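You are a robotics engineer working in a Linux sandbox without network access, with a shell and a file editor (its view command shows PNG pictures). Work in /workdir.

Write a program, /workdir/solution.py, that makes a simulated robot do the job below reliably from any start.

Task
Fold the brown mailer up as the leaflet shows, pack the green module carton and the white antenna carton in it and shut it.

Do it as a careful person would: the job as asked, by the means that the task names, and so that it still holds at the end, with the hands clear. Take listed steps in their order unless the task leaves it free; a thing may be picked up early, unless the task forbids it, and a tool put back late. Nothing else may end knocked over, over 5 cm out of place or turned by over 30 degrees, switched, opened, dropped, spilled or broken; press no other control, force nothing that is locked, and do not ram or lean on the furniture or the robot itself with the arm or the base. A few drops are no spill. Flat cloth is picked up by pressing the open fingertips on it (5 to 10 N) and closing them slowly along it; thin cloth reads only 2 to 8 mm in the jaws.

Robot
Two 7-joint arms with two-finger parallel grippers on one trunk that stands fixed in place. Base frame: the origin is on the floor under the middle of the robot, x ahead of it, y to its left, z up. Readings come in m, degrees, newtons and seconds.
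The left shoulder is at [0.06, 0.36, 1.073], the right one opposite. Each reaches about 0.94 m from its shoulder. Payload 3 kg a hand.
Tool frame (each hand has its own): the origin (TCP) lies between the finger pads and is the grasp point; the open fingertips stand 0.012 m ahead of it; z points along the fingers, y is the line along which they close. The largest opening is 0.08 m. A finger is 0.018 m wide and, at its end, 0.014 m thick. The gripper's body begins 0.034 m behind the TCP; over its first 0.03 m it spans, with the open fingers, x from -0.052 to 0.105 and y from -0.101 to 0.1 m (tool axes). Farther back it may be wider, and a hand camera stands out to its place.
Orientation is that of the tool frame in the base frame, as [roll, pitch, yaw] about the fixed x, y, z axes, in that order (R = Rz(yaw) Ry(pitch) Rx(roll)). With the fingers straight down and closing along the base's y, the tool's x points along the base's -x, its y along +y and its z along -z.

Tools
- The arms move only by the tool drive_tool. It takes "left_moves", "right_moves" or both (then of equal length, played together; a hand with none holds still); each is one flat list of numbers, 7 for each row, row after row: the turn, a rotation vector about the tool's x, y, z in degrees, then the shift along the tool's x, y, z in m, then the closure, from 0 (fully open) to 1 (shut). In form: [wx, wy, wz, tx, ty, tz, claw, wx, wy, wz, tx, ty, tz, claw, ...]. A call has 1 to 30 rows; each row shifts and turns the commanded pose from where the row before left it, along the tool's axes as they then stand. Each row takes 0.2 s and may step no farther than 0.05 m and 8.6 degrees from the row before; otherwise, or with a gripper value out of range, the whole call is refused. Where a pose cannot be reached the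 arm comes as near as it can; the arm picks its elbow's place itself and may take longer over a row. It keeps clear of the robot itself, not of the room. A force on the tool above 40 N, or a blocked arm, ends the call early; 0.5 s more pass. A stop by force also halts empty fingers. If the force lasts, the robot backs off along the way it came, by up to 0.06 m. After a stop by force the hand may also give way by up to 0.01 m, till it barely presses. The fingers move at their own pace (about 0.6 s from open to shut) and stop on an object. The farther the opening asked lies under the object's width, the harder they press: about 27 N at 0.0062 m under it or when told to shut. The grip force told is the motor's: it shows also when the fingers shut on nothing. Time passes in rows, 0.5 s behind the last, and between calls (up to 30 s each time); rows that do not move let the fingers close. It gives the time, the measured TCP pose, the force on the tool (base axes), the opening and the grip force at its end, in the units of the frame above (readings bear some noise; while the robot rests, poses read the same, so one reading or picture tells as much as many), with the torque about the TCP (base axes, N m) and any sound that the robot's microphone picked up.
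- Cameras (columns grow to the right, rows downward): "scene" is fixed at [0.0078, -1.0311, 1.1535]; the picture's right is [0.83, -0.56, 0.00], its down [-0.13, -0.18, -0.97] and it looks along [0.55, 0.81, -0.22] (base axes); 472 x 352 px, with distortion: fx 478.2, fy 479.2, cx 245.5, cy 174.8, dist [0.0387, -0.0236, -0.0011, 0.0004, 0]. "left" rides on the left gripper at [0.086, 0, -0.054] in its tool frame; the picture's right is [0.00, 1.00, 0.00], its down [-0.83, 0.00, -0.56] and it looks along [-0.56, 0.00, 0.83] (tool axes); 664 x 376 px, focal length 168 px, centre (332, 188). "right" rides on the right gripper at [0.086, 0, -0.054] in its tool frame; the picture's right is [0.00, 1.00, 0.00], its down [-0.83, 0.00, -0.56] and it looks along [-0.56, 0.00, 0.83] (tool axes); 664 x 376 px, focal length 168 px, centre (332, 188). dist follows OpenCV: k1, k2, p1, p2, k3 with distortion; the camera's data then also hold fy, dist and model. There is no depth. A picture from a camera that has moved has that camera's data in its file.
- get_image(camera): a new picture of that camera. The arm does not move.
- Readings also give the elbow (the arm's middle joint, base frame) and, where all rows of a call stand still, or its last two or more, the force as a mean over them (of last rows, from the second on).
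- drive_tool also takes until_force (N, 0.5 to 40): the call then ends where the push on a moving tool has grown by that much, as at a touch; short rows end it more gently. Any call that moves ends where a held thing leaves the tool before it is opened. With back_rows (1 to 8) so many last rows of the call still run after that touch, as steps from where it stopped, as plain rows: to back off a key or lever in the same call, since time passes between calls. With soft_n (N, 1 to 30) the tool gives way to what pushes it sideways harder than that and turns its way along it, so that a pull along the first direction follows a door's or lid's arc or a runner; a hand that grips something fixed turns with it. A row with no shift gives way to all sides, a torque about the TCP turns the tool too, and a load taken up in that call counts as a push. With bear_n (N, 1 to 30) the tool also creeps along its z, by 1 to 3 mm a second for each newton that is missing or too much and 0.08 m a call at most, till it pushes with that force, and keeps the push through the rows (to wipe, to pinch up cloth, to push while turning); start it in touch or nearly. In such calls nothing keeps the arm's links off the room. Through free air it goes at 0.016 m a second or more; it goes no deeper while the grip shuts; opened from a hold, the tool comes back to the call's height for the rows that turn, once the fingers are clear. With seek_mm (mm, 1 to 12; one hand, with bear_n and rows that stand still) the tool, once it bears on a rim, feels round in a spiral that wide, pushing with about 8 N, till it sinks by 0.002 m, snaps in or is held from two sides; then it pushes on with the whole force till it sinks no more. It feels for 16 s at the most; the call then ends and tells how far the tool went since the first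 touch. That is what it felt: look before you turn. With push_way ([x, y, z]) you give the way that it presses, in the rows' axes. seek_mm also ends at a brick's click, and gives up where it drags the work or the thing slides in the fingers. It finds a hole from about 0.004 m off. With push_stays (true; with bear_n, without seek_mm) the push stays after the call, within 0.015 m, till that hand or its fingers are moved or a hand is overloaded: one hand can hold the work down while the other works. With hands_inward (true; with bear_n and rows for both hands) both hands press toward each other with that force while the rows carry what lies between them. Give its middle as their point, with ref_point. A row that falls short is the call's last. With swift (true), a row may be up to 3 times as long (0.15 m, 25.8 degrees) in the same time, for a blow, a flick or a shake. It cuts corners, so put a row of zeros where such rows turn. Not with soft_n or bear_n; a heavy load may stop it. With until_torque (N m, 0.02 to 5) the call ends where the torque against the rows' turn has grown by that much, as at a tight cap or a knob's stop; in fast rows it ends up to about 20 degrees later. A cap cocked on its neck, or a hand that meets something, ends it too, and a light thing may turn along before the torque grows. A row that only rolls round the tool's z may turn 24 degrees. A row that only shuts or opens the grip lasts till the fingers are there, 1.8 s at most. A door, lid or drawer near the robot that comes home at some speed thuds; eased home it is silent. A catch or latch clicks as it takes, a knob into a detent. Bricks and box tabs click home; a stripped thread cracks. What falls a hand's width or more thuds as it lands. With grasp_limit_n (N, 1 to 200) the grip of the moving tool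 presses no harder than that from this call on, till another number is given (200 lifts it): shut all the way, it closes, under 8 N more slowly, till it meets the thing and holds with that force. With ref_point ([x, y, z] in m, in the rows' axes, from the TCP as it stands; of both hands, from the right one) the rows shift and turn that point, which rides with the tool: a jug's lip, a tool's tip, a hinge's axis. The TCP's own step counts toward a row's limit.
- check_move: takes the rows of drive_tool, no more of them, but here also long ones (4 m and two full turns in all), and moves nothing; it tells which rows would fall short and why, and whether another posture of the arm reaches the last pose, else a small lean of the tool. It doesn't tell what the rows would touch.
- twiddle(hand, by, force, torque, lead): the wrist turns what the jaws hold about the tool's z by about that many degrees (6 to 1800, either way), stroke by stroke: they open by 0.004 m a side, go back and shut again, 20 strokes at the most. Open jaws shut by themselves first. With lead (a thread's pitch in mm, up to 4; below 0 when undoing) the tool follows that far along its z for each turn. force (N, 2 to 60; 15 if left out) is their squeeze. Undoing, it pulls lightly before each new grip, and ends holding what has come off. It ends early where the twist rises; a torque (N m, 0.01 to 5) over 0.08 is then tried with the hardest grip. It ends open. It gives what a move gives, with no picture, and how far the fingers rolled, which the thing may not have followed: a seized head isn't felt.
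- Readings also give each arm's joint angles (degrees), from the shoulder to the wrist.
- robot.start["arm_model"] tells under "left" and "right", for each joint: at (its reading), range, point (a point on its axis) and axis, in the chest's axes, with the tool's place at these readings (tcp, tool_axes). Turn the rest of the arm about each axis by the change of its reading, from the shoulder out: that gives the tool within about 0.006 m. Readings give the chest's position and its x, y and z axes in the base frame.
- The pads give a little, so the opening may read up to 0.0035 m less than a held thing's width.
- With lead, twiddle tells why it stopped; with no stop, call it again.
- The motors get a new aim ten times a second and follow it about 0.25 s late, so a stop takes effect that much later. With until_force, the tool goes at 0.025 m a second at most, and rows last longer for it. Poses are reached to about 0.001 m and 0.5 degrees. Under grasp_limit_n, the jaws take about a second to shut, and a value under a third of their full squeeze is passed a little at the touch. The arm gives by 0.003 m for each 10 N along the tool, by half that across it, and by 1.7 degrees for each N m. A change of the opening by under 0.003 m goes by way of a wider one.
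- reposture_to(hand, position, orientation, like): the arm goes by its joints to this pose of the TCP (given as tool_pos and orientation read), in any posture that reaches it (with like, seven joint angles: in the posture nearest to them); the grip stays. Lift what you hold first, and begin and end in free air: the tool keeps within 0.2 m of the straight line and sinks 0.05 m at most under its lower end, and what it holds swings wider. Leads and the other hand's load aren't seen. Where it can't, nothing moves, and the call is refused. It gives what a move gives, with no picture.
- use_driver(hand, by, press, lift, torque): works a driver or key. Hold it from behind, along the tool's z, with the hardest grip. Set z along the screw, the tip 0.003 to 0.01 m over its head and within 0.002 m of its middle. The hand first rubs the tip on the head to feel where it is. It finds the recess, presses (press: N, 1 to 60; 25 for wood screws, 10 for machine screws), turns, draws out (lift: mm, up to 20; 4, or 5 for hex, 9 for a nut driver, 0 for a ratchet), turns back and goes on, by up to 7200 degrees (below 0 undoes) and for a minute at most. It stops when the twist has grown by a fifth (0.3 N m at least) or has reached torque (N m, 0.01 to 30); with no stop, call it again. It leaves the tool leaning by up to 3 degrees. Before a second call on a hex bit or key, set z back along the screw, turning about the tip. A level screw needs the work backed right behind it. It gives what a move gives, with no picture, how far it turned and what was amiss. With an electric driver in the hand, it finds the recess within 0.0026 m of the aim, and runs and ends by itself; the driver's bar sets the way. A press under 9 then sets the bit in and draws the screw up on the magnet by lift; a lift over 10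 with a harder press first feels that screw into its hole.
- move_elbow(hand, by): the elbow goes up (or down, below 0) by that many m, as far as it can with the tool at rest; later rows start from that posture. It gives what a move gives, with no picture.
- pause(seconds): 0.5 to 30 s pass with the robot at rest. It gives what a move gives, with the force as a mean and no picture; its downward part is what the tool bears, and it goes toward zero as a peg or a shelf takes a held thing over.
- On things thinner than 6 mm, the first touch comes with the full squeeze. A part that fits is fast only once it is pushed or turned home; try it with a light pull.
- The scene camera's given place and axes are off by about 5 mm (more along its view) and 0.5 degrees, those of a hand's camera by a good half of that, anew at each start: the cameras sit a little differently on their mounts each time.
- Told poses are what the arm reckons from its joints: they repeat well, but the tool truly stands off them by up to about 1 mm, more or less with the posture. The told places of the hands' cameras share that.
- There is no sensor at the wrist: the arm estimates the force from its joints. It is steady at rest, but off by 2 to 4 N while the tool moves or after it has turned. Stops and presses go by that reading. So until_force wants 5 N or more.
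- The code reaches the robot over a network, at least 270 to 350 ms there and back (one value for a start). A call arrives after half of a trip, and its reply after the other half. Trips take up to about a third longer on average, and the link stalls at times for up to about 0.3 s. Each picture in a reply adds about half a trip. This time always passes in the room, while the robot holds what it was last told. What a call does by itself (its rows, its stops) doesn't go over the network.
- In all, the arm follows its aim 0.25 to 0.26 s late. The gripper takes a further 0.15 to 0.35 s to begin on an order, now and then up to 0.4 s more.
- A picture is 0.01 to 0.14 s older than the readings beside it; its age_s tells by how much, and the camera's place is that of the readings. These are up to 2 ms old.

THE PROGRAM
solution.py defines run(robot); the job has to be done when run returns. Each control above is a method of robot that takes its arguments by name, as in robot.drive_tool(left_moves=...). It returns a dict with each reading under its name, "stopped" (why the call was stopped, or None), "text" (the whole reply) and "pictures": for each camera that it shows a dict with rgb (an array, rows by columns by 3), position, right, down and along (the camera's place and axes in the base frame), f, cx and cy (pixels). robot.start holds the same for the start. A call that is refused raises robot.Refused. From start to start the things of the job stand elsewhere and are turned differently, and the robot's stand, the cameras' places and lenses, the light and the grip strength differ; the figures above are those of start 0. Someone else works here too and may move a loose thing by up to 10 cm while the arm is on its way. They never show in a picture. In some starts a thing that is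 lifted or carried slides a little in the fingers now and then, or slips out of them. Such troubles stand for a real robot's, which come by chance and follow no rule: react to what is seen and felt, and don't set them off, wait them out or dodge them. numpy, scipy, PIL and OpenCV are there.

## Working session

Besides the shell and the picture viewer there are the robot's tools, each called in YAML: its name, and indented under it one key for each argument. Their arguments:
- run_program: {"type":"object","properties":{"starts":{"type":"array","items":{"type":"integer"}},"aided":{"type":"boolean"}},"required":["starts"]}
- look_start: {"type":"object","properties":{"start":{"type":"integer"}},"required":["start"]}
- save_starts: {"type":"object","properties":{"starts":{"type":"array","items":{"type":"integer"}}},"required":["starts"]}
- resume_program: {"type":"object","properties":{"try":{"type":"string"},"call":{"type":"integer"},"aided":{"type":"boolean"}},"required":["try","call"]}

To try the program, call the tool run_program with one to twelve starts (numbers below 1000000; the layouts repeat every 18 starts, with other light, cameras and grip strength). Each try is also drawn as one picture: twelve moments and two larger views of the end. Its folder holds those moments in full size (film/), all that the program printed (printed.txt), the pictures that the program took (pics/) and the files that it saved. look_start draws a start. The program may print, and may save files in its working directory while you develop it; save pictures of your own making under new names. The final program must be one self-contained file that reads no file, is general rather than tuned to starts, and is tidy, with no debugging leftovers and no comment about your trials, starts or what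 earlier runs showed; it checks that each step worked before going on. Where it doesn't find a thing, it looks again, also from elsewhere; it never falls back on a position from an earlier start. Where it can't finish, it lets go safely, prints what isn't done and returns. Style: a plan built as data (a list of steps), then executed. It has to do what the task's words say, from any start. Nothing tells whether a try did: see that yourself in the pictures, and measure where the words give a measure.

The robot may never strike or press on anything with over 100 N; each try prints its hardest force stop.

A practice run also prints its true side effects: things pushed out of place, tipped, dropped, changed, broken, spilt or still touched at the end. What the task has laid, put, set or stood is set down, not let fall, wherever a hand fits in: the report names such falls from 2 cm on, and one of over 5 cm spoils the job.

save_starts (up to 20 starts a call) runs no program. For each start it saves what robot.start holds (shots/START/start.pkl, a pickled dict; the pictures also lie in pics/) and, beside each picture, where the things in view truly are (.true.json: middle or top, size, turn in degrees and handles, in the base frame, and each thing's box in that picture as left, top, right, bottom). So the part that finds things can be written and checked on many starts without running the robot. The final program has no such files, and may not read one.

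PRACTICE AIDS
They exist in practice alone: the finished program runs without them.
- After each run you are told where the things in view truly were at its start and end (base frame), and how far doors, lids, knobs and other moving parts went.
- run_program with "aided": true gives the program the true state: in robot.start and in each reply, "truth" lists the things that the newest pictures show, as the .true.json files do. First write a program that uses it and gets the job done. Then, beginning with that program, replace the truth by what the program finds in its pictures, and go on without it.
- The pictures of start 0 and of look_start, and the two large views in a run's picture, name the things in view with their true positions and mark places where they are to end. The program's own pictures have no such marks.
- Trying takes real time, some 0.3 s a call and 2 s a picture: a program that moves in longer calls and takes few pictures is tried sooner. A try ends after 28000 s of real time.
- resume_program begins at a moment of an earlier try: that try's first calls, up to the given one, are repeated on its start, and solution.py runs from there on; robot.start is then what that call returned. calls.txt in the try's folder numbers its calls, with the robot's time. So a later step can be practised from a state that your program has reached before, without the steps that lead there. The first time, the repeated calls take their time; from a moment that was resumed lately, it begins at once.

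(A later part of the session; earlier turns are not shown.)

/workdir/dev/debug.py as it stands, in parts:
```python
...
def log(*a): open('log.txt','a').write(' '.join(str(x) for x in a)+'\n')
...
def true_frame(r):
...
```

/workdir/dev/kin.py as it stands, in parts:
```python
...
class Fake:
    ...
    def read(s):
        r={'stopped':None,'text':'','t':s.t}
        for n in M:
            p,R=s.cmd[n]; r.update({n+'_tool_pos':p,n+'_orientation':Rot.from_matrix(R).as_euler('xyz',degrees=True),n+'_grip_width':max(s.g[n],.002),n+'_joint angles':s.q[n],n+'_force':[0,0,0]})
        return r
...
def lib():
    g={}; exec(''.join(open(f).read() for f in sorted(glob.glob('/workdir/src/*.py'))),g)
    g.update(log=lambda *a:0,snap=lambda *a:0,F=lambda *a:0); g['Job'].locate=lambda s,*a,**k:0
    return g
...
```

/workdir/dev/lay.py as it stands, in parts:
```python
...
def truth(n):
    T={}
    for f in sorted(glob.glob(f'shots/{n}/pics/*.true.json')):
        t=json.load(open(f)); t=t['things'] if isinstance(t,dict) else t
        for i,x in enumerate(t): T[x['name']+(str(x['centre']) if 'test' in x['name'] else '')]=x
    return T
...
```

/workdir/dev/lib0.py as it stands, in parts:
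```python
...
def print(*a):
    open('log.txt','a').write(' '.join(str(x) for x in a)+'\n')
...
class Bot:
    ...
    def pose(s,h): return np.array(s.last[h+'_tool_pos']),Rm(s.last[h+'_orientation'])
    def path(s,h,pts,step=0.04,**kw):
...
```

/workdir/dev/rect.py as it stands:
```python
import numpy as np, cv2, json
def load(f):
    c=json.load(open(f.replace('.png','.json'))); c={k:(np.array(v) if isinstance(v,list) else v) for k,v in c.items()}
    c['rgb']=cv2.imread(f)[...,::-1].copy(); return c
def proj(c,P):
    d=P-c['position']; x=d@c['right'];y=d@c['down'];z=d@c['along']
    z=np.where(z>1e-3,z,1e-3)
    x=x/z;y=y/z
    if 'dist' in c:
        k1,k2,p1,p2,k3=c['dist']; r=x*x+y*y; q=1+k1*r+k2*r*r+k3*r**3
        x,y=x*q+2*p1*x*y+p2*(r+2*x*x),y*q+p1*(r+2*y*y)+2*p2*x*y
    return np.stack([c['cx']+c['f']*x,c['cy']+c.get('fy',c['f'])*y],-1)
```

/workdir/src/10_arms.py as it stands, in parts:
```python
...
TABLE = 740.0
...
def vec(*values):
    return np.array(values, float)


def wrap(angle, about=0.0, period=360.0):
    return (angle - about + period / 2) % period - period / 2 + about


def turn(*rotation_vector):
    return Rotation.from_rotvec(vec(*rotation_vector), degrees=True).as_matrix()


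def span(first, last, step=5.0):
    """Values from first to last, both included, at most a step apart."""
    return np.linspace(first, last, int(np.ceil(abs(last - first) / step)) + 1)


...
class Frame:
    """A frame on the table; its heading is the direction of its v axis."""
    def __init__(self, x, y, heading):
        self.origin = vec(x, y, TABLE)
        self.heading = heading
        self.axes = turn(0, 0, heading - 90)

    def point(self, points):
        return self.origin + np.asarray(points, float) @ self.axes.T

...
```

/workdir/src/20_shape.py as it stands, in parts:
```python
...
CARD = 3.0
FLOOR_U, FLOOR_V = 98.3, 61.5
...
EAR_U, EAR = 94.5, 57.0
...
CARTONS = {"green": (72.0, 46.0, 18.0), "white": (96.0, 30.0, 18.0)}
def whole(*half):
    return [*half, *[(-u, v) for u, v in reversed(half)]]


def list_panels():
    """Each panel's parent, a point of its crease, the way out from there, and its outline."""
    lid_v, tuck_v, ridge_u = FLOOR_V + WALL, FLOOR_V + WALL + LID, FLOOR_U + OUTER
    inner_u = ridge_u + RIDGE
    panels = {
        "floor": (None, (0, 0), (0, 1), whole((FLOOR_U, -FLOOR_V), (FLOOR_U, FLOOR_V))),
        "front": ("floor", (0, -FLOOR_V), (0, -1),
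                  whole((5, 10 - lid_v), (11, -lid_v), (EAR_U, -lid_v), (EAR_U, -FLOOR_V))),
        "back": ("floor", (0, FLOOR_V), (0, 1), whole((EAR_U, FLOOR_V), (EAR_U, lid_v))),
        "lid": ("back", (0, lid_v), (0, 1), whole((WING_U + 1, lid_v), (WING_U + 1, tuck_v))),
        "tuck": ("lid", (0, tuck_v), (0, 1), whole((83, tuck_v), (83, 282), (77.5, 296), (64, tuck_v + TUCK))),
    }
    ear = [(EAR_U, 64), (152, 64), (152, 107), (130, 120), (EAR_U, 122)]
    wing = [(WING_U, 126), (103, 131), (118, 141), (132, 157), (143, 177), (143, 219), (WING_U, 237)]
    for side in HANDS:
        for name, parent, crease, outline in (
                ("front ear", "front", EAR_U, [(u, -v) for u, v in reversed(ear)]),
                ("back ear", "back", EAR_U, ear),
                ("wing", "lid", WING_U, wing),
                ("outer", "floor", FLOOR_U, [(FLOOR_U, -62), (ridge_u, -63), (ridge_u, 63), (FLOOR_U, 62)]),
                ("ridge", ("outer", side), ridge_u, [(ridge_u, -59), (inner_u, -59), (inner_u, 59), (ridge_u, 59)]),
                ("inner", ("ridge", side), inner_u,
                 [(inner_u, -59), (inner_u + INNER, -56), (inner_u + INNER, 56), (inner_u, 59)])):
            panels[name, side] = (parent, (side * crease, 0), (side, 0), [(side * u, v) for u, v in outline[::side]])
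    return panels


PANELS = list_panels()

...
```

View /workdir/pics/m.png

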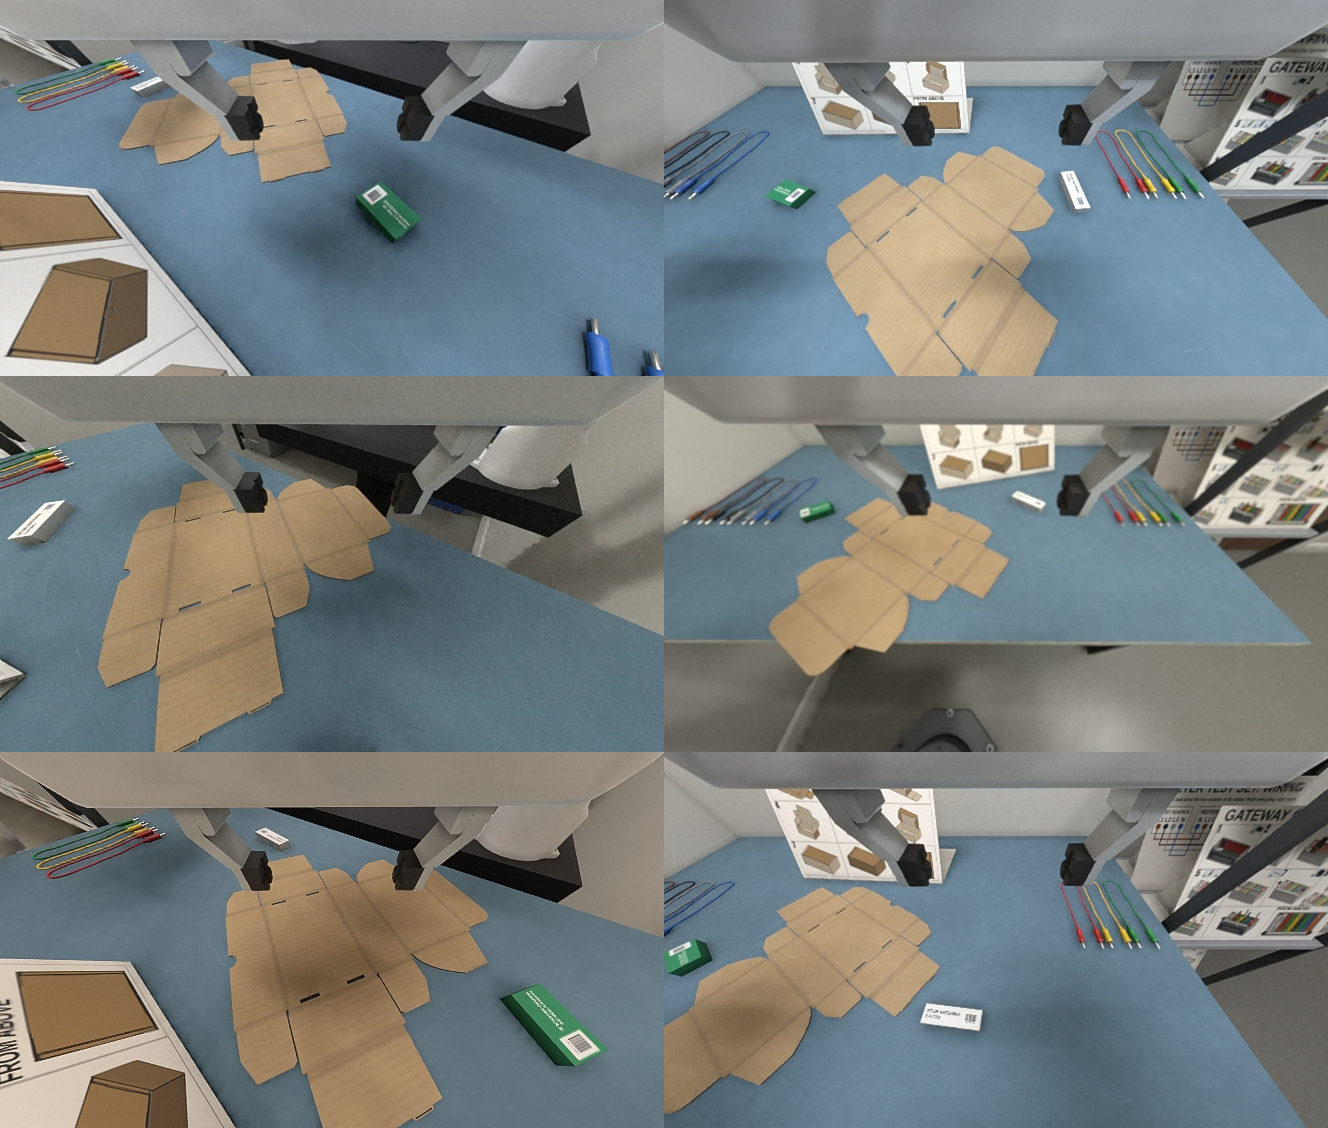

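```bash
cd /workdir; cat > /tmp/t3.py <<'E'
import sys; sys.path.insert(0,'dev')
from rect import *
from lay import truth
import pickle
from scipy.spatial.transform import Rotation as Rot
np.set_printoptions(precision=2,suppress=True,linewidth=200)
S={k:[] for k in('table','card','green','white','body','gl','wl','cl')};C=[]
for n in range(18):
    T=truth(n); s=pickle.load(open(f'shots/{n}/start.pkl','rb'))
    for cam,c in s['pictures'].items():
        if cam!='scene':
            R=Rot.from_euler('xyz',s[cam+'_orientation'],degrees=True).as_matrix(); C.append(np.r_[(c['position']-s[cam+'_tool_pos'])@R*1000,c['along']@R*57])
        L=np.log(cv2.GaussianBlur(c['rgb'].astype('f4'),(0,0),1)+4); ch=np.stack([L[...,0]-L[...,2],L[...,1]-(L[...,0]+L[...,2])/2,L.mean(-1)],-1)
        def at(P):
            uv=proj(c,P).round().astype(int); ok=(uv>=0).all(1)&(uv<ch.shape[1::-1]).all(1)
            return np.median(ch[uv[ok,1],uv[ok,0]],0) if ok.sum()>20 else np.full(3,np.nan)
        r=np.random.rand(400,3)*[2,2,0]-[1,1,0]
        t=np.median(ch[(ch[...,0]<-.2)&(ch[...,2]>4)],0); S['table'].append(t)
        S['card'].append(at(np.array(T['brown mailer']['centre'])+r*.1)-t)
        S['green'].append(at(np.array(T['green module carton']['centre'])+r*.02+[0,0,.009])-t)
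        S['white'].append(at(np.array(T['white antenna carton']['centre'])+r*.01+[0,0,.009])-t)
        if cam!='scene': S['body'].append(np.median(ch[-25:-5,200:460].reshape(-1,3),0)-t)
for k,v in S.items():
    if v: print(k,*[np.nanpercentile(v,p,axis=0) for p in (0,15,50,85,100)])
print(np.mean(C,0),np.std(C,0),np.ptp(C,axis=0))
E
python3 /tmp/t3.py
```

```text
table [-0.44  0.03  4.54] [-0.35  0.04  4.73] [-0.29  0.06  4.84] [-0.24  0.07  4.93] [-0.21  0.08  5.15]
card [ 0.63 -0.01  0.15] [ 0.72 -0.    0.22] [0.73 0.   0.26] [0.75 0.01 0.31] [0.83 0.03 0.52]
green [-0.15  0.02 -1.26] [-0.01  0.26 -0.42] [ 0.04  0.32 -0.09] [0.08 0.4  0.02] [0.43 0.59 0.08]
white [ 0.25 -0.08  0.29] [ 0.3  -0.05  0.45] [ 0.35 -0.04  0.56] [ 0.38 -0.04  0.67] [ 0.47 -0.01  0.77]
body [ 0.33 -0.05 -0.21] [ 0.34 -0.05 -0.1 ] [ 0.35 -0.05  0.12] [ 0.36 -0.04  0.26] [ 0.47 -0.02  0.31]
[ 86.21   0.02 -54.43 -32.04  -0.01  47.14] [0.36 0.47 0.18 0.04 0.05 0.03] [1.5  1.9  0.85 0.16 0.19 0.11]
```

```bash
cd /workdir; cat > /tmp/t3.py <<'E'
import sys; sys.path.insert(0,'dev')
from rect import *
import pickle,glob
np.set_printoptions(precision=2,suppress=True,linewidth=200)
def st(rgb):
    L=np.log(cv2.GaussianBlur(rgb.astype('f4'),(0,0),1)+4); ch=np.stack([L[...,0]-L[...,2],L[...,1]-(L[...,0]+L[...,2])/2,L.mean(-1)],-1)
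    w=ch[...,0]; t=np.median(ch[w<np.percentile(w,8)+.1],0); return np.r_[t,np.median(w[w>t[0]+.58])], ch
for cam in ('left','right'):
  for f in sorted(glob.glob(f'runs/04[6]*/pics/*{cam}.png')+glob.glob(f'runs/057*/pics/*{cam}.png')): print(f[-13:-4],st(load(f)['rgb'])[0],end=';')
  print()
for n in (1,3,4,7,9,14):
    L=pickle.load(open(f'runs/060_start{n}/looks.pkl','rb'))
    print(n,*[st(l['pics']['left']['rgb'])[0] for l in L])
ims=[]
for rgb in (load('runs/046_start0/pics/181_left.png')['rgb'],load('runs/046_start0/pics/182_right.png')['rgb'],load('runs/058_start0/pics/356_right.png')['rgb'],L[1]['pics']['left']['rgb']):
    t,ch=st(rgb); ims.append(cv2.applyColorMap(np.clip((ch[::-1,::-1,0]-t[0]+.2)/1.4*255,0,255).astype('u1'),cv2.COLORMAP_JET))
cv2.imwrite('pics/m.png',np.vstack([np.hstack(ims[:2]),np.hstack(ims[2:])]))
E
python3 /tmp/t3.py
```

```text
/150_left [-0.31  0.09  4.37  0.49];/169_left [-0.32  0.07  4.8   0.42];/181_left [-0.32  0.07  4.86  0.41];/189_left [-0.32  0.07  4.79  0.42];/257_left [-0.32  0.07  4.88  0.4 ];/262_left [-0.32  0.07  4.79  0.41];/274_left [-0.32  0.07  4.89  0.4 ];/278_left [-0.31  0.07  4.94  0.4 ];/291_left [-0.32  0.07  4.81  0.39];/300_left [-0.34  0.08  4.36  0.6 ];
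151_right [-0.33  0.06  4.89  0.4 ];170_right [-0.35  0.06  4.53  0.49];182_right [-0.35  0.06  4.51  0.49];190_right [-0.35  0.06  4.61  0.5 ];258_right [-0.33  0.06  4.91  0.47];275_right [-0.33  0.06  4.83  0.49];292_right [-0.33  0.06  4.94  0.48];301_right [-0.36  0.08  4.31  0.57];
1 [-0.39  0.05  4.73  0.35] [-0.39  0.05  4.83  0.39] [-0.39  0.05  4.71  0.36]
3 [-0.27  0.04  4.66  0.46] [-0.27  0.04  4.62  0.49] [-0.27  0.03  4.6   0.48]
4 [-0.27  0.07  4.85  0.45] [-0.27  0.07  4.9   0.47] [-0.27  0.07  4.91  0.46]
7 [-0.3   0.07  4.78  0.43] [-0.31  0.07  4.73  0.45] [-0.31  0.07  4.72  0.45]
9 [-0.29  0.08  4.74  0.44] [-0.29  0.08  4.7   0.47] [-0.29  0.07  4.77  0.45]
14 [-0.24  0.05  4.66  0.51] [-0.24  0.05  4.74  0.53] [-0.24  0.05  4.86  0.51]
```

View /workdir/pics/m.png

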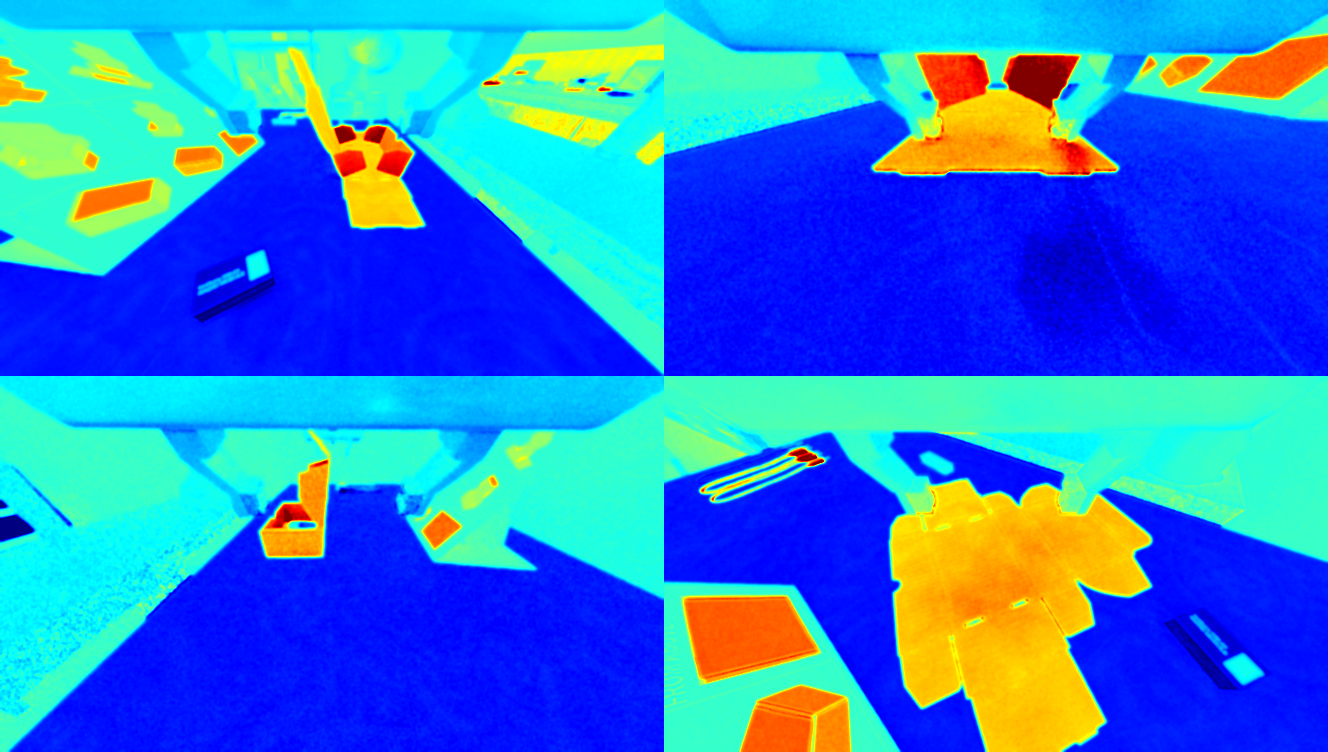

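```bash
cd /workdir; python3 - <<'E'
s=open('src/20_shape.py').read()
s=s[:s.index('PANELS = list_panels()')]
s=s.replace("""(0, -1),
                  whole((5, 10 - lid_v), (11, -lid_v), (EAR_U, -lid_v), (EAR_U, -FLOOR_V))),""","""(0, -1), whole((EAR_U, -lid_v), (EAR_U, -FLOOR_V))),""")
s+='''class Shape:
    """Hinged slabs of one colour, known by spots along their edges. A pose is (x, y, heading)."""

    def __init__(self, colour, panels, thickness, pitch):
        self.colour, self.panels, self.thickness = colour, panels, thickness
        self.owners, spots = [], []
        for index, (*_, outline) in enumerate(panels.values()):
            corners = np.array(outline, float)
            for a, b in zip(corners, np.roll(corners, -1, 0)):
                length = np.linalg.norm(b - a)
                along = (b - a) / length
                for distance in span(1, length - 1, pitch):
                    for face in (-1, 1):
                        self.owners.append(index)
                        spots.append([(*(a + distance * along), face * thickness / 2), (along[1], -along[0], 0), (0, 0, face)])
        self.owners, self.flat = np.array(self.owners), np.array(spots)

    def placements(self, pose, bends):
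        """For each panel, the turn and shift that take it from the flat drawing to its place."""
        frame = Frame(*pose)
        placed = {None: (frame.axes, frame.point((0, 0, self.thickness / 2)))}
        for name, (parent, crease, outward, _) in self.panels.items():
            axes, origin = placed[parent]
            bend = turn(*bends.get(name, 0) * vec(outward[1], -outward[0], 0))
            crease = vec(*crease, 0)
            placed[name] = axes @ bend, origin + axes @ (crease - bend @ crease)
        return [placed[name] for name in self.panels]

    def spots(self, pose, bends):
        """The spots in the base frame, and the normals of the rim and the face that meet at each."""
        axes, origins = (np.array(part)[self.owners] for part in zip(*self.placements(pose, bends)))
        points, rims, faces = np.einsum("nij,nkj->kni", axes, self.flat)
        return points + origins, rims, faces


PANELS = list_panels()
MAILER = Shape("brown", PANELS, CARD, 9)
CARTON_SHAPES = {
    colour: Shape(colour, {"body": (None, (0, 0), (0, 1), whole((wide / 2, -long / 2), (wide / 2, long / 2)))}, high, 4)
    for colour, (long, wide, high) in CARTONS.items()}


'''
open('src/20_shape.py','w').write(s)
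s=open('src/10_arms.py').read()
s=s.replace("return Rotation.from_rotvec(vec(*rotation_vector), degrees=True).as_matrix()","return cv2.Rodrigues(np.radians(vec(*rotation_vector)))[0]")
s=s.replace("""        self.heading = heading
""","""        self.heading = heading
        self.pose = vec(x, y, heading)
""")
open('src/10_arms.py','w').write(s)
E
cat > src/30_eyes.py <<'E'
CAMERAS = ("left", "right", "scene")
CELL = 4.0
GRID = np.stack(np.meshgrid(np.arange(180, 1000, CELL), np.arange(-680, 680, CELL), [TABLE], indexing="ij"), -1)[:, :, 0]


def sample(image, pixels, outside=np.nan):
    """The image's values at pixels (column, row), of which there is a list or a table."""
    table = np.float32(pixels).reshape(len(pixels), -1, 2)
    return cv2.remap(image, table, None, cv2.INTER_LINEAR, borderValue=outside).reshape(pixels.shape[:-1])


def ramp(values, low, high):
    return np.float32(np.clip((values - low) / (high - low), 0, 1))


class Camera:
    """What is learnt about a camera: how it sees the table's colour and how it sits on its mount."""

    def __init__(self, play):
        self.play = play * vec(0.3, 0.3, 0.3, 3, 3, 3)
        self.mount = np.zeros(6)
        self.cast = None


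class View:
    """A picture, as maps from 0 to 1 of how much each pixel looks like the table or a thing."""

    def __init__(self, picture, camera):
        self.camera = camera
        self.focal, self.centre = vec(picture["f"], picture.get("fy", picture["f"])), vec(picture["cx"], picture["cy"])
        self.told = 1000 * vec(*picture["position"]), np.array([picture[key] for key in ("right", "down", "along")]).T
        rgb = np.float32(picture["rgb"])
        if "dist" in picture:
            lens = np.vstack([np.c_[np.diag(self.focal), self.centre], (0, 0, 1)])
            rgb = cv2.undistort(rgb, lens, vec(*picture["dist"]))
        red, green, blue = np.moveaxis(np.log(cv2.GaussianBlur(rgb, (0, 0), 0.7) + 4), -1, 0)
        warmth, tint = red - blue, green - (red + blue) / 2
        if camera.cast is None:
            bluest = warmth < np.percentile(warmth, 5) + 0.1
            camera.cast = np.median(warmth[bluest]), np.median(tint[bluest])
        warmth, tint = warmth - camera.cast[0], tint - camera.cast[1]
        self.table = ramp(np.hypot(warmth, 1.5 * tint), 0.2, 0.1)
        self.card = ramp(warmth, 0.5, 0.62)
        self.maps = {"brown": np.float32(np.interp(warmth, [0, 0.8], [0, 1])), "green": ramp(tint, 0, 0.26),
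                     "white": ramp(warmth, 0, 0.24) * ramp(warmth, 0.6, 0.48)}
        self.light = green - np.average(green, weights=self.table + 1e-6)

    def stand(self):
        position, axes = self.told
        return position + axes @ self.camera.mount[3:], axes @ turn(*self.camera.mount[:3])

    def project(self, points):
        """The pixels of points and the pixels per mm there; points too near fall far off the picture."""
        position, axes = self.stand()
        local = (points - position) @ axes
        depth = np.maximum(local[..., 2:], 10)
        pixels = np.where(depth > 10, self.centre - 0.5 + self.focal * local[..., :2] / depth, -9999)
        return pixels, self.focal[0] / depth[..., 0]

    def at(self, image, points, outside=0.0):
        return sample(image, self.project(points)[0], outside)

    def silhouette(self, shape, points):
        pixels = self.project(points)[0]
        mask = np.zeros(self.table.shape, np.uint8)
        for index in range(len(shape.panels)):
            own = pixels[(shape.owners == index) & (pixels[:, 0] > -9999)]
            if len(own) > 2:
                cv2.fillConvexPoly(mask, cv2.convexHull(np.int32(8 * own)), 1, shift=3)
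        return mask

    def edges(self, shape, spots, reach):
        """Which spots should be on the silhouette, the way out from them, and how far out it is seen."""
        points, rims, faces = spots
        pixels, scale = self.project(points)
        sight = self.stand()[0] - points
        along = self.project(points + np.cross(faces, rims))[0] - pixels
        normals = along[:, ::-1] * [1, -1] / (np.linalg.norm(along, axis=1, keepdims=True) + 1e-9)
        normals *= np.sign(np.sum(normals * (self.project(points + rims + faces)[0] - pixels), 1, keepdims=True))
        covered = sample(np.float32(self.silhouette(shape, points)), pixels[:, None] + normals[:, None] * [[2.5], [5]], 1)
        chosen = np.flatnonzero((np.sum(sight * rims, 1) * np.sum(sight * faces, 1) < 0) & (covered.max(1) < 0.2))
        if not len(chosen):
            return chosen, normals[chosen], np.zeros(0)
        offsets = np.outer(np.maximum(scale[chosen], 1), np.arange(-reach - 2, reach + 2.1, 0.5))
        profiles = sample(self.maps[shape.colour], pixels[chosen, None] + offsets[..., None] * normals[chosen, None])
        windows = np.lib.stride_tricks.sliding_window_view(profiles, 9, axis=1)
        inner, outer = windows[..., 0], windows[..., -1]
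        steepness = np.where((inner > 0.7) & (outer < np.minimum(inner - 0.25, 0.6)), windows[..., 3] - windows[..., 5], 0)
        rows, best = np.arange(len(chosen)), np.nan_to_num(steepness).argmax(1)
        drops = np.maximum(-np.diff(windows[rows, best]), 1e-6)
        seen = offsets[rows, best] + (offsets[:, 1] - offsets[:, 0]) * (drops @ np.arange(0.5, 8)) / drops.sum(1)
        return chosen, normals[chosen], np.where(steepness[rows, best] > 0.08, seen, np.nan)


def fit(views, shape, pose, bends, loose=(), cameras=()):
    """Fit a pose, the loose bends and the given cameras' mounts to the silhouettes' edges.

    Returns the pose, all bends and the share of the silhouette that is seen where it should be.
    """
    first = np.r_[pose, [bends[name] for name in loose], np.zeros(6 * len(cameras))]
    play = np.concatenate([[100, 100, 50], np.full(len(loose), 4.0), *[camera.play / 3 for camera in cameras]])

    def unpack(values):
        values = first + values * play
        for camera, mount in zip(cameras, values[3 + len(loose):].reshape(-1, 6)):
            camera.mount = mount
        return values[:3], {**bends, **dict(zip(loose, values[3:]))}

    def misses(values, matches):
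        points = shape.spots(*unpack(values))[0]
        return np.concatenate([(np.sum(view.project(points[chosen])[0] * normals, 1) - goals) / noise
                               for view, (chosen, normals, goals, noise) in zip(views, matches)])

    def costs(values, matches, slack):
        miss = np.nan_to_num(misses(values, matches))
        return np.r_[np.sign(miss) * slack * np.sqrt(np.log1p((miss / slack) ** 2)), values]

    values = np.zeros(len(first))
    for reach in (8, 5, 3, 2):
        spots, matches = shape.spots(*unpack(values)), []
        for view in views:
            chosen, normals, seen = view.edges(shape, spots, reach)
            pixels, scale = view.project(spots[0][chosen])
            matches.append((chosen, normals, np.sum(pixels * normals, 1) + seen, np.hypot(0.4, scale)))
        values = optimize.least_squares(costs, values, args=(matches, reach / 2), method="lm", max_nfev=200).x
    return *unpack(values), np.mean(np.r_[np.abs(misses(values, matches)) < 2, 0])


def search(views, bends, pose, reach, swing):
    """The pose, within reach and swing of the given one, at which the mailer covers the most card."""
    shifts = np.stack(np.meshgrid(span(-reach, reach, 12), span(-reach, reach, 12), [0]), -1).reshape(-1, 1, 3)
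    found = []
    for heading in pose[2] + span(-swing, swing, 5):
        points, rims, _ = MAILER.spots((*pose[:2], heading), bends)
        points = (points - 3 * rims)[::12] + shifts
        scores = sum(view.at(view.card - view.table, points).sum(1) for view in views)
        found.append((scores.max(), *(pose[:2] + shifts[scores.argmax(), 0, :2]), wrap(heading)))
    return vec(*max(found)[1:])


def scan(views, pose, bends, name):
    """The bend of one crease that explains the silhouettes best; where they don't tell, the given one."""
    gains = [view.card - view.table - 0.1 for view in views]

    def score(angle):
        points = MAILER.spots(pose, {**bends, name: angle})[0]
        explained = sum(gain[view.silhouette(MAILER, points) > 0].sum() / view.project(points.mean(0))[1] ** 2
                        for view, gain in zip(views, gains))
        return explained - 2 * abs(angle - bends[name])

    return max(np.r_[bends[name], np.arange(-40, 125, 5)], key=score)


def cartons_seen(views, colour):
    """The likeliest poses of a carton on the table, by its top face and the table round it."""
    length, width, height = CARTONS[colour]
    tops = [view.maps[colour] * (ramp(view.light, 0.05, 0.3) if colour == "white" else 1) for view in views]
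    top = sum(view.at(image - view.table - view.card, GRID + [0, 0, height]) for view, image in zip(views, tops))
    ground = np.max([view.at(view.table + view.card, GRID) for view in views], 0)
    offsets = np.stack(np.mgrid[-18:19, -18:19], -1) * CELL
    headings, scores = np.arange(0, 180, 10), []
    for heading in headings:
        beyond = (np.abs(offsets @ turn(0, 0, heading)[:2, :2]) - [length / 2, width / 2]).max(-1)
        inside, ring = np.float32(beyond < 0), np.float32((beyond > 5) & (beyond < 16))
        scores.append(cv2.filter2D(top / len(views), -1, inside / inside.sum())
                      + 3 * cv2.filter2D(ground, -1, ring / ring.sum()) - cv2.filter2D(ground, -1, inside / inside.sum()))
    best = np.max(scores, 0)
    peaks = sorted(zip(*np.nonzero(best == ndimage.maximum_filter(best, 25))), key=lambda cell: -best[cell])
    return [vec(*GRID[cell][:2], headings[np.argmax(scores, 0)[cell]]) for cell in peaks[:3]]


E
cat > /tmp/v1.py <<'E'
import sys,time,pickle; sys.path.insert(0,'/workdir/dev')
from kin import lib
g=lib();exec("STATE='';FIRST=0;LAST=0;TRUTH=0;JOINTS=0\n"+open('/workdir/dev/debug.py').read(),g);globals().update(g)
np.set_printoptions(precision=2)
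R={}
for n in (1,3,4,7,9,14):
    L=pickle.load(open(f'/workdir/runs/060_start{n}/looks.pkl','rb'))
    T=true_frame({'truth':sum((l['truth'] for l in L),[])})
    cams={c:Camera(2 if c=='scene' else 1) for c in CAMERAS}; t0=time.time()
    V=[View(l['pics'][c],cams[c]) for l in L for c in CAMERAS[:2]]+[View(L[0]['pics']['scene'],cams['scene'])]
    p=search(V[-3:],{},vec(560,0,0),300,180); t1=time.time(); D=lambda p:np.r_[p[:2]-T.pose[:2],wrap(p[2]-T.pose[2])]
    p1,_,q1=fit(V,MAILER,p,{}); p2,_,q2=fit(V,MAILER,p1,{},(),list(cams.values())); t2=time.time()
    p3,_,q3=fit(V[:2]+V[-1:],MAILER,p2,{})
    print(n,D(p),D(p1),round(q1,2),D(p2),round(q2,2),D(p3),'t %.1f %.1f'%(t1-t0,t2-t1)); print('    ',*[c.mount for c in cams.values()])
    sp=MAILER.spots(p2,{})
    for v in V[:6]:
        ch,nr,seen=v.edges(MAILER,sp,3); px=v.project(sp[0][ch])[0]; k=((v.project(sp[0][ch]+sp[1][ch])[0]-px)*nr).sum(1)
        for c,s_,k_ in zip(ch,seen,k):
            if np.isfinite(s_) and k_>.4: R.setdefault(c//2,[]).append(s_/k_)
    for col in CARTONS:
        t=[t for l in L for t in l['truth'] if t['name'].startswith(col) and 'carton' in t['name']][0]
        o=[fit(V[:6],CARTON_SHAPES[col],p,{}) for p in cartons_seen(V[:6],col)]
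        print('    ',col,*['%s %.2f'%(np.r_[p[:2]-np.array(t['centre'][:2])*1000,wrap(p[2]-t['yaw'],0,180)].round(1),q) for p,_,q in o])
pickle.dump(R,open('/tmp/R.pkl','wb'))
im=np.full((1350,1450,3),255,'u1'); P=lambda p:(int(725+3*p[0]),int(930-3*p[1]))
for k,v in R.items():
    p,r,_=MAILER.flat[2*k]; m=np.median(v); cv2.circle(im,P(p),2,(0,0,0),-1); cv2.line(im,P(p),P(p+r*m*5),(0,0,255),2)
cv2.imwrite('/workdir/pics/m.png',cv2.resize(im,None,fx=.6,fy=.6,interpolation=cv2.INTER_AREA))
E
python3 /tmp/v1.py
```

```text
1 [-2.26  1.94 -2.  ] [-1.13 -1.5  -0.13] 0.59 [-0.01  0.81  0.05] 0.84 [0.1  1.1  0.07] t 3.8 0.9
     [ 0.07  0.08 -0.22 -1.7   1.56  4.47] [-0.02 -0.12  0.23  1.51  2.78 -1.44] [ 0.3   0.03  0.12  1.39  1.67 -3.73]
     green [-0.3  1.   0. ] 0.80 [455.  66. -71.] 0.00 [  19.7 -828.4   70.4] 0.16
     white [-0.3  1.4  0.3] 0.68 [216.3 520.9  86.1] 0.41 [327.5 263.2  -4.5] 0.29
3 [ 3.72 -9.81 -0.91] [-0.88 -4.02  0.14] 0.44 [-0.38 -0.36  0.02] 0.82 [-0.36  0.11 -0.02] t 3.5 0.9
     [ 0.33 -0.05  0.1  -1.11 -2.48  1.32] [-0.04  0.01 -0.    0.81  2.57 -0.17] [ 0.26  0.2  -0.01  2.33  2.07 -1.13]
     green [ 0.2 -1.  -0.1] 0.77 [ 26.7  24.5 -65.8] 0.16 [  12. -708.   35.] 0.00
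     white [-0.1  0.7  0.4] 0.73 [ 145.4 1041.2   14.2] 0.29 [259.8  84.3 -80.3] 0.40
4 [ 6.88 -3.01 -0.87] [1.11 2.79 0.47] 0.5 [-0.38 -0.05  0.13] 0.79 [-0.32 -0.12  0.16] t 3.0 0.9
     [-0.19  0.23  0.02 -1.13 -0.56 -4.87] [-0.01  0.1  -0.05  0.63 -4.5  -2.67] [-0.03  0.01 -0.03 -1.96  1.77  1.37]
     green [-0.5  1.9  0.7] 0.75 [ 109. -715.  -23.] 0.00 [ 16.6   4.1 -89.3] 0.53
     white [0.3 1.2 0.1] 0.87 [203.9 226.4  72.2] 0.40 [-100.2  724.    27.2] 0.14
7 [5.01 3.71 0.73] [ 0.12 -1.78 -0.17] 0.63 [0.46 0.03 0.01] 0.8 [0.33 0.13 0.04] t 3.4 1.0
     [-0.18 -0.17 -0.36 -0.88 -2.59 -1.55] [-0.11  0.02 -0.04 -1.7   0.55  0.5 ] [-0.2  -0.19  0.4  -0.94 -0.23  0.95]
     green [2.1 0.2 0.2] 0.66 [  51. -599.  -76.] 0.00 [ -28.8 -971.1  -85.3] 0.24
     white [ 0.2 -1.4 -0.2] 0.76 [ 68.3 900.2 -56.5] 0.21 [-43.6 585.4  37.7] 0.11
9 [ 2.25  4.   -1.37] [-3.51  2.46  0.13] 0.55 [-1.07  0.98  0.05] 0.82 [-1.06  0.88  0.06] t 3.2 0.8
     [-0.02 -0.3   0.25 -0.27  3.51  3.22] [ 0.17 -0.07  0.02 -2.27 -0.05 -3.93] [ 0.03  0.03 -0.16  0.23 -1.81  0.79]
     green [-1.   1.1  0.2] 0.76 [ 504. -462.    0.] 0.00 [ 121.3 -946.9   27. ] 0.16
     white [133.5 381.9  42.6] 0.35 [-208.8  689.6   49.2] 0.20 [-1.9  1.7 -1. ] 0.78
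14 [-6.32 -6.11 -2.09] [1.25 0.92 0.06] 0.32 [-0.16  0.11  0.1 ] 0.86 [-0.24  0.07  0.14] t 3.3 1.7
     [ 0.47 -0.03  0.14  0.98 -1.56 -5.62] [ 0.19  0.1   0.16 -0.39 -2.16  0.89] [-0.1   0.55  0.37  1.24 -2.21  5.98]
     green [-0.2 -0.3  0.6] 0.75 [ 379. -467.   38.] 0.00 [ 59. 249. -52.] 0.00
     white [-1.1 -0.   0.4] 0.92 [389.7 354.1   3.5] 0.47 [383.5 257.7   3.3] 0.43
```

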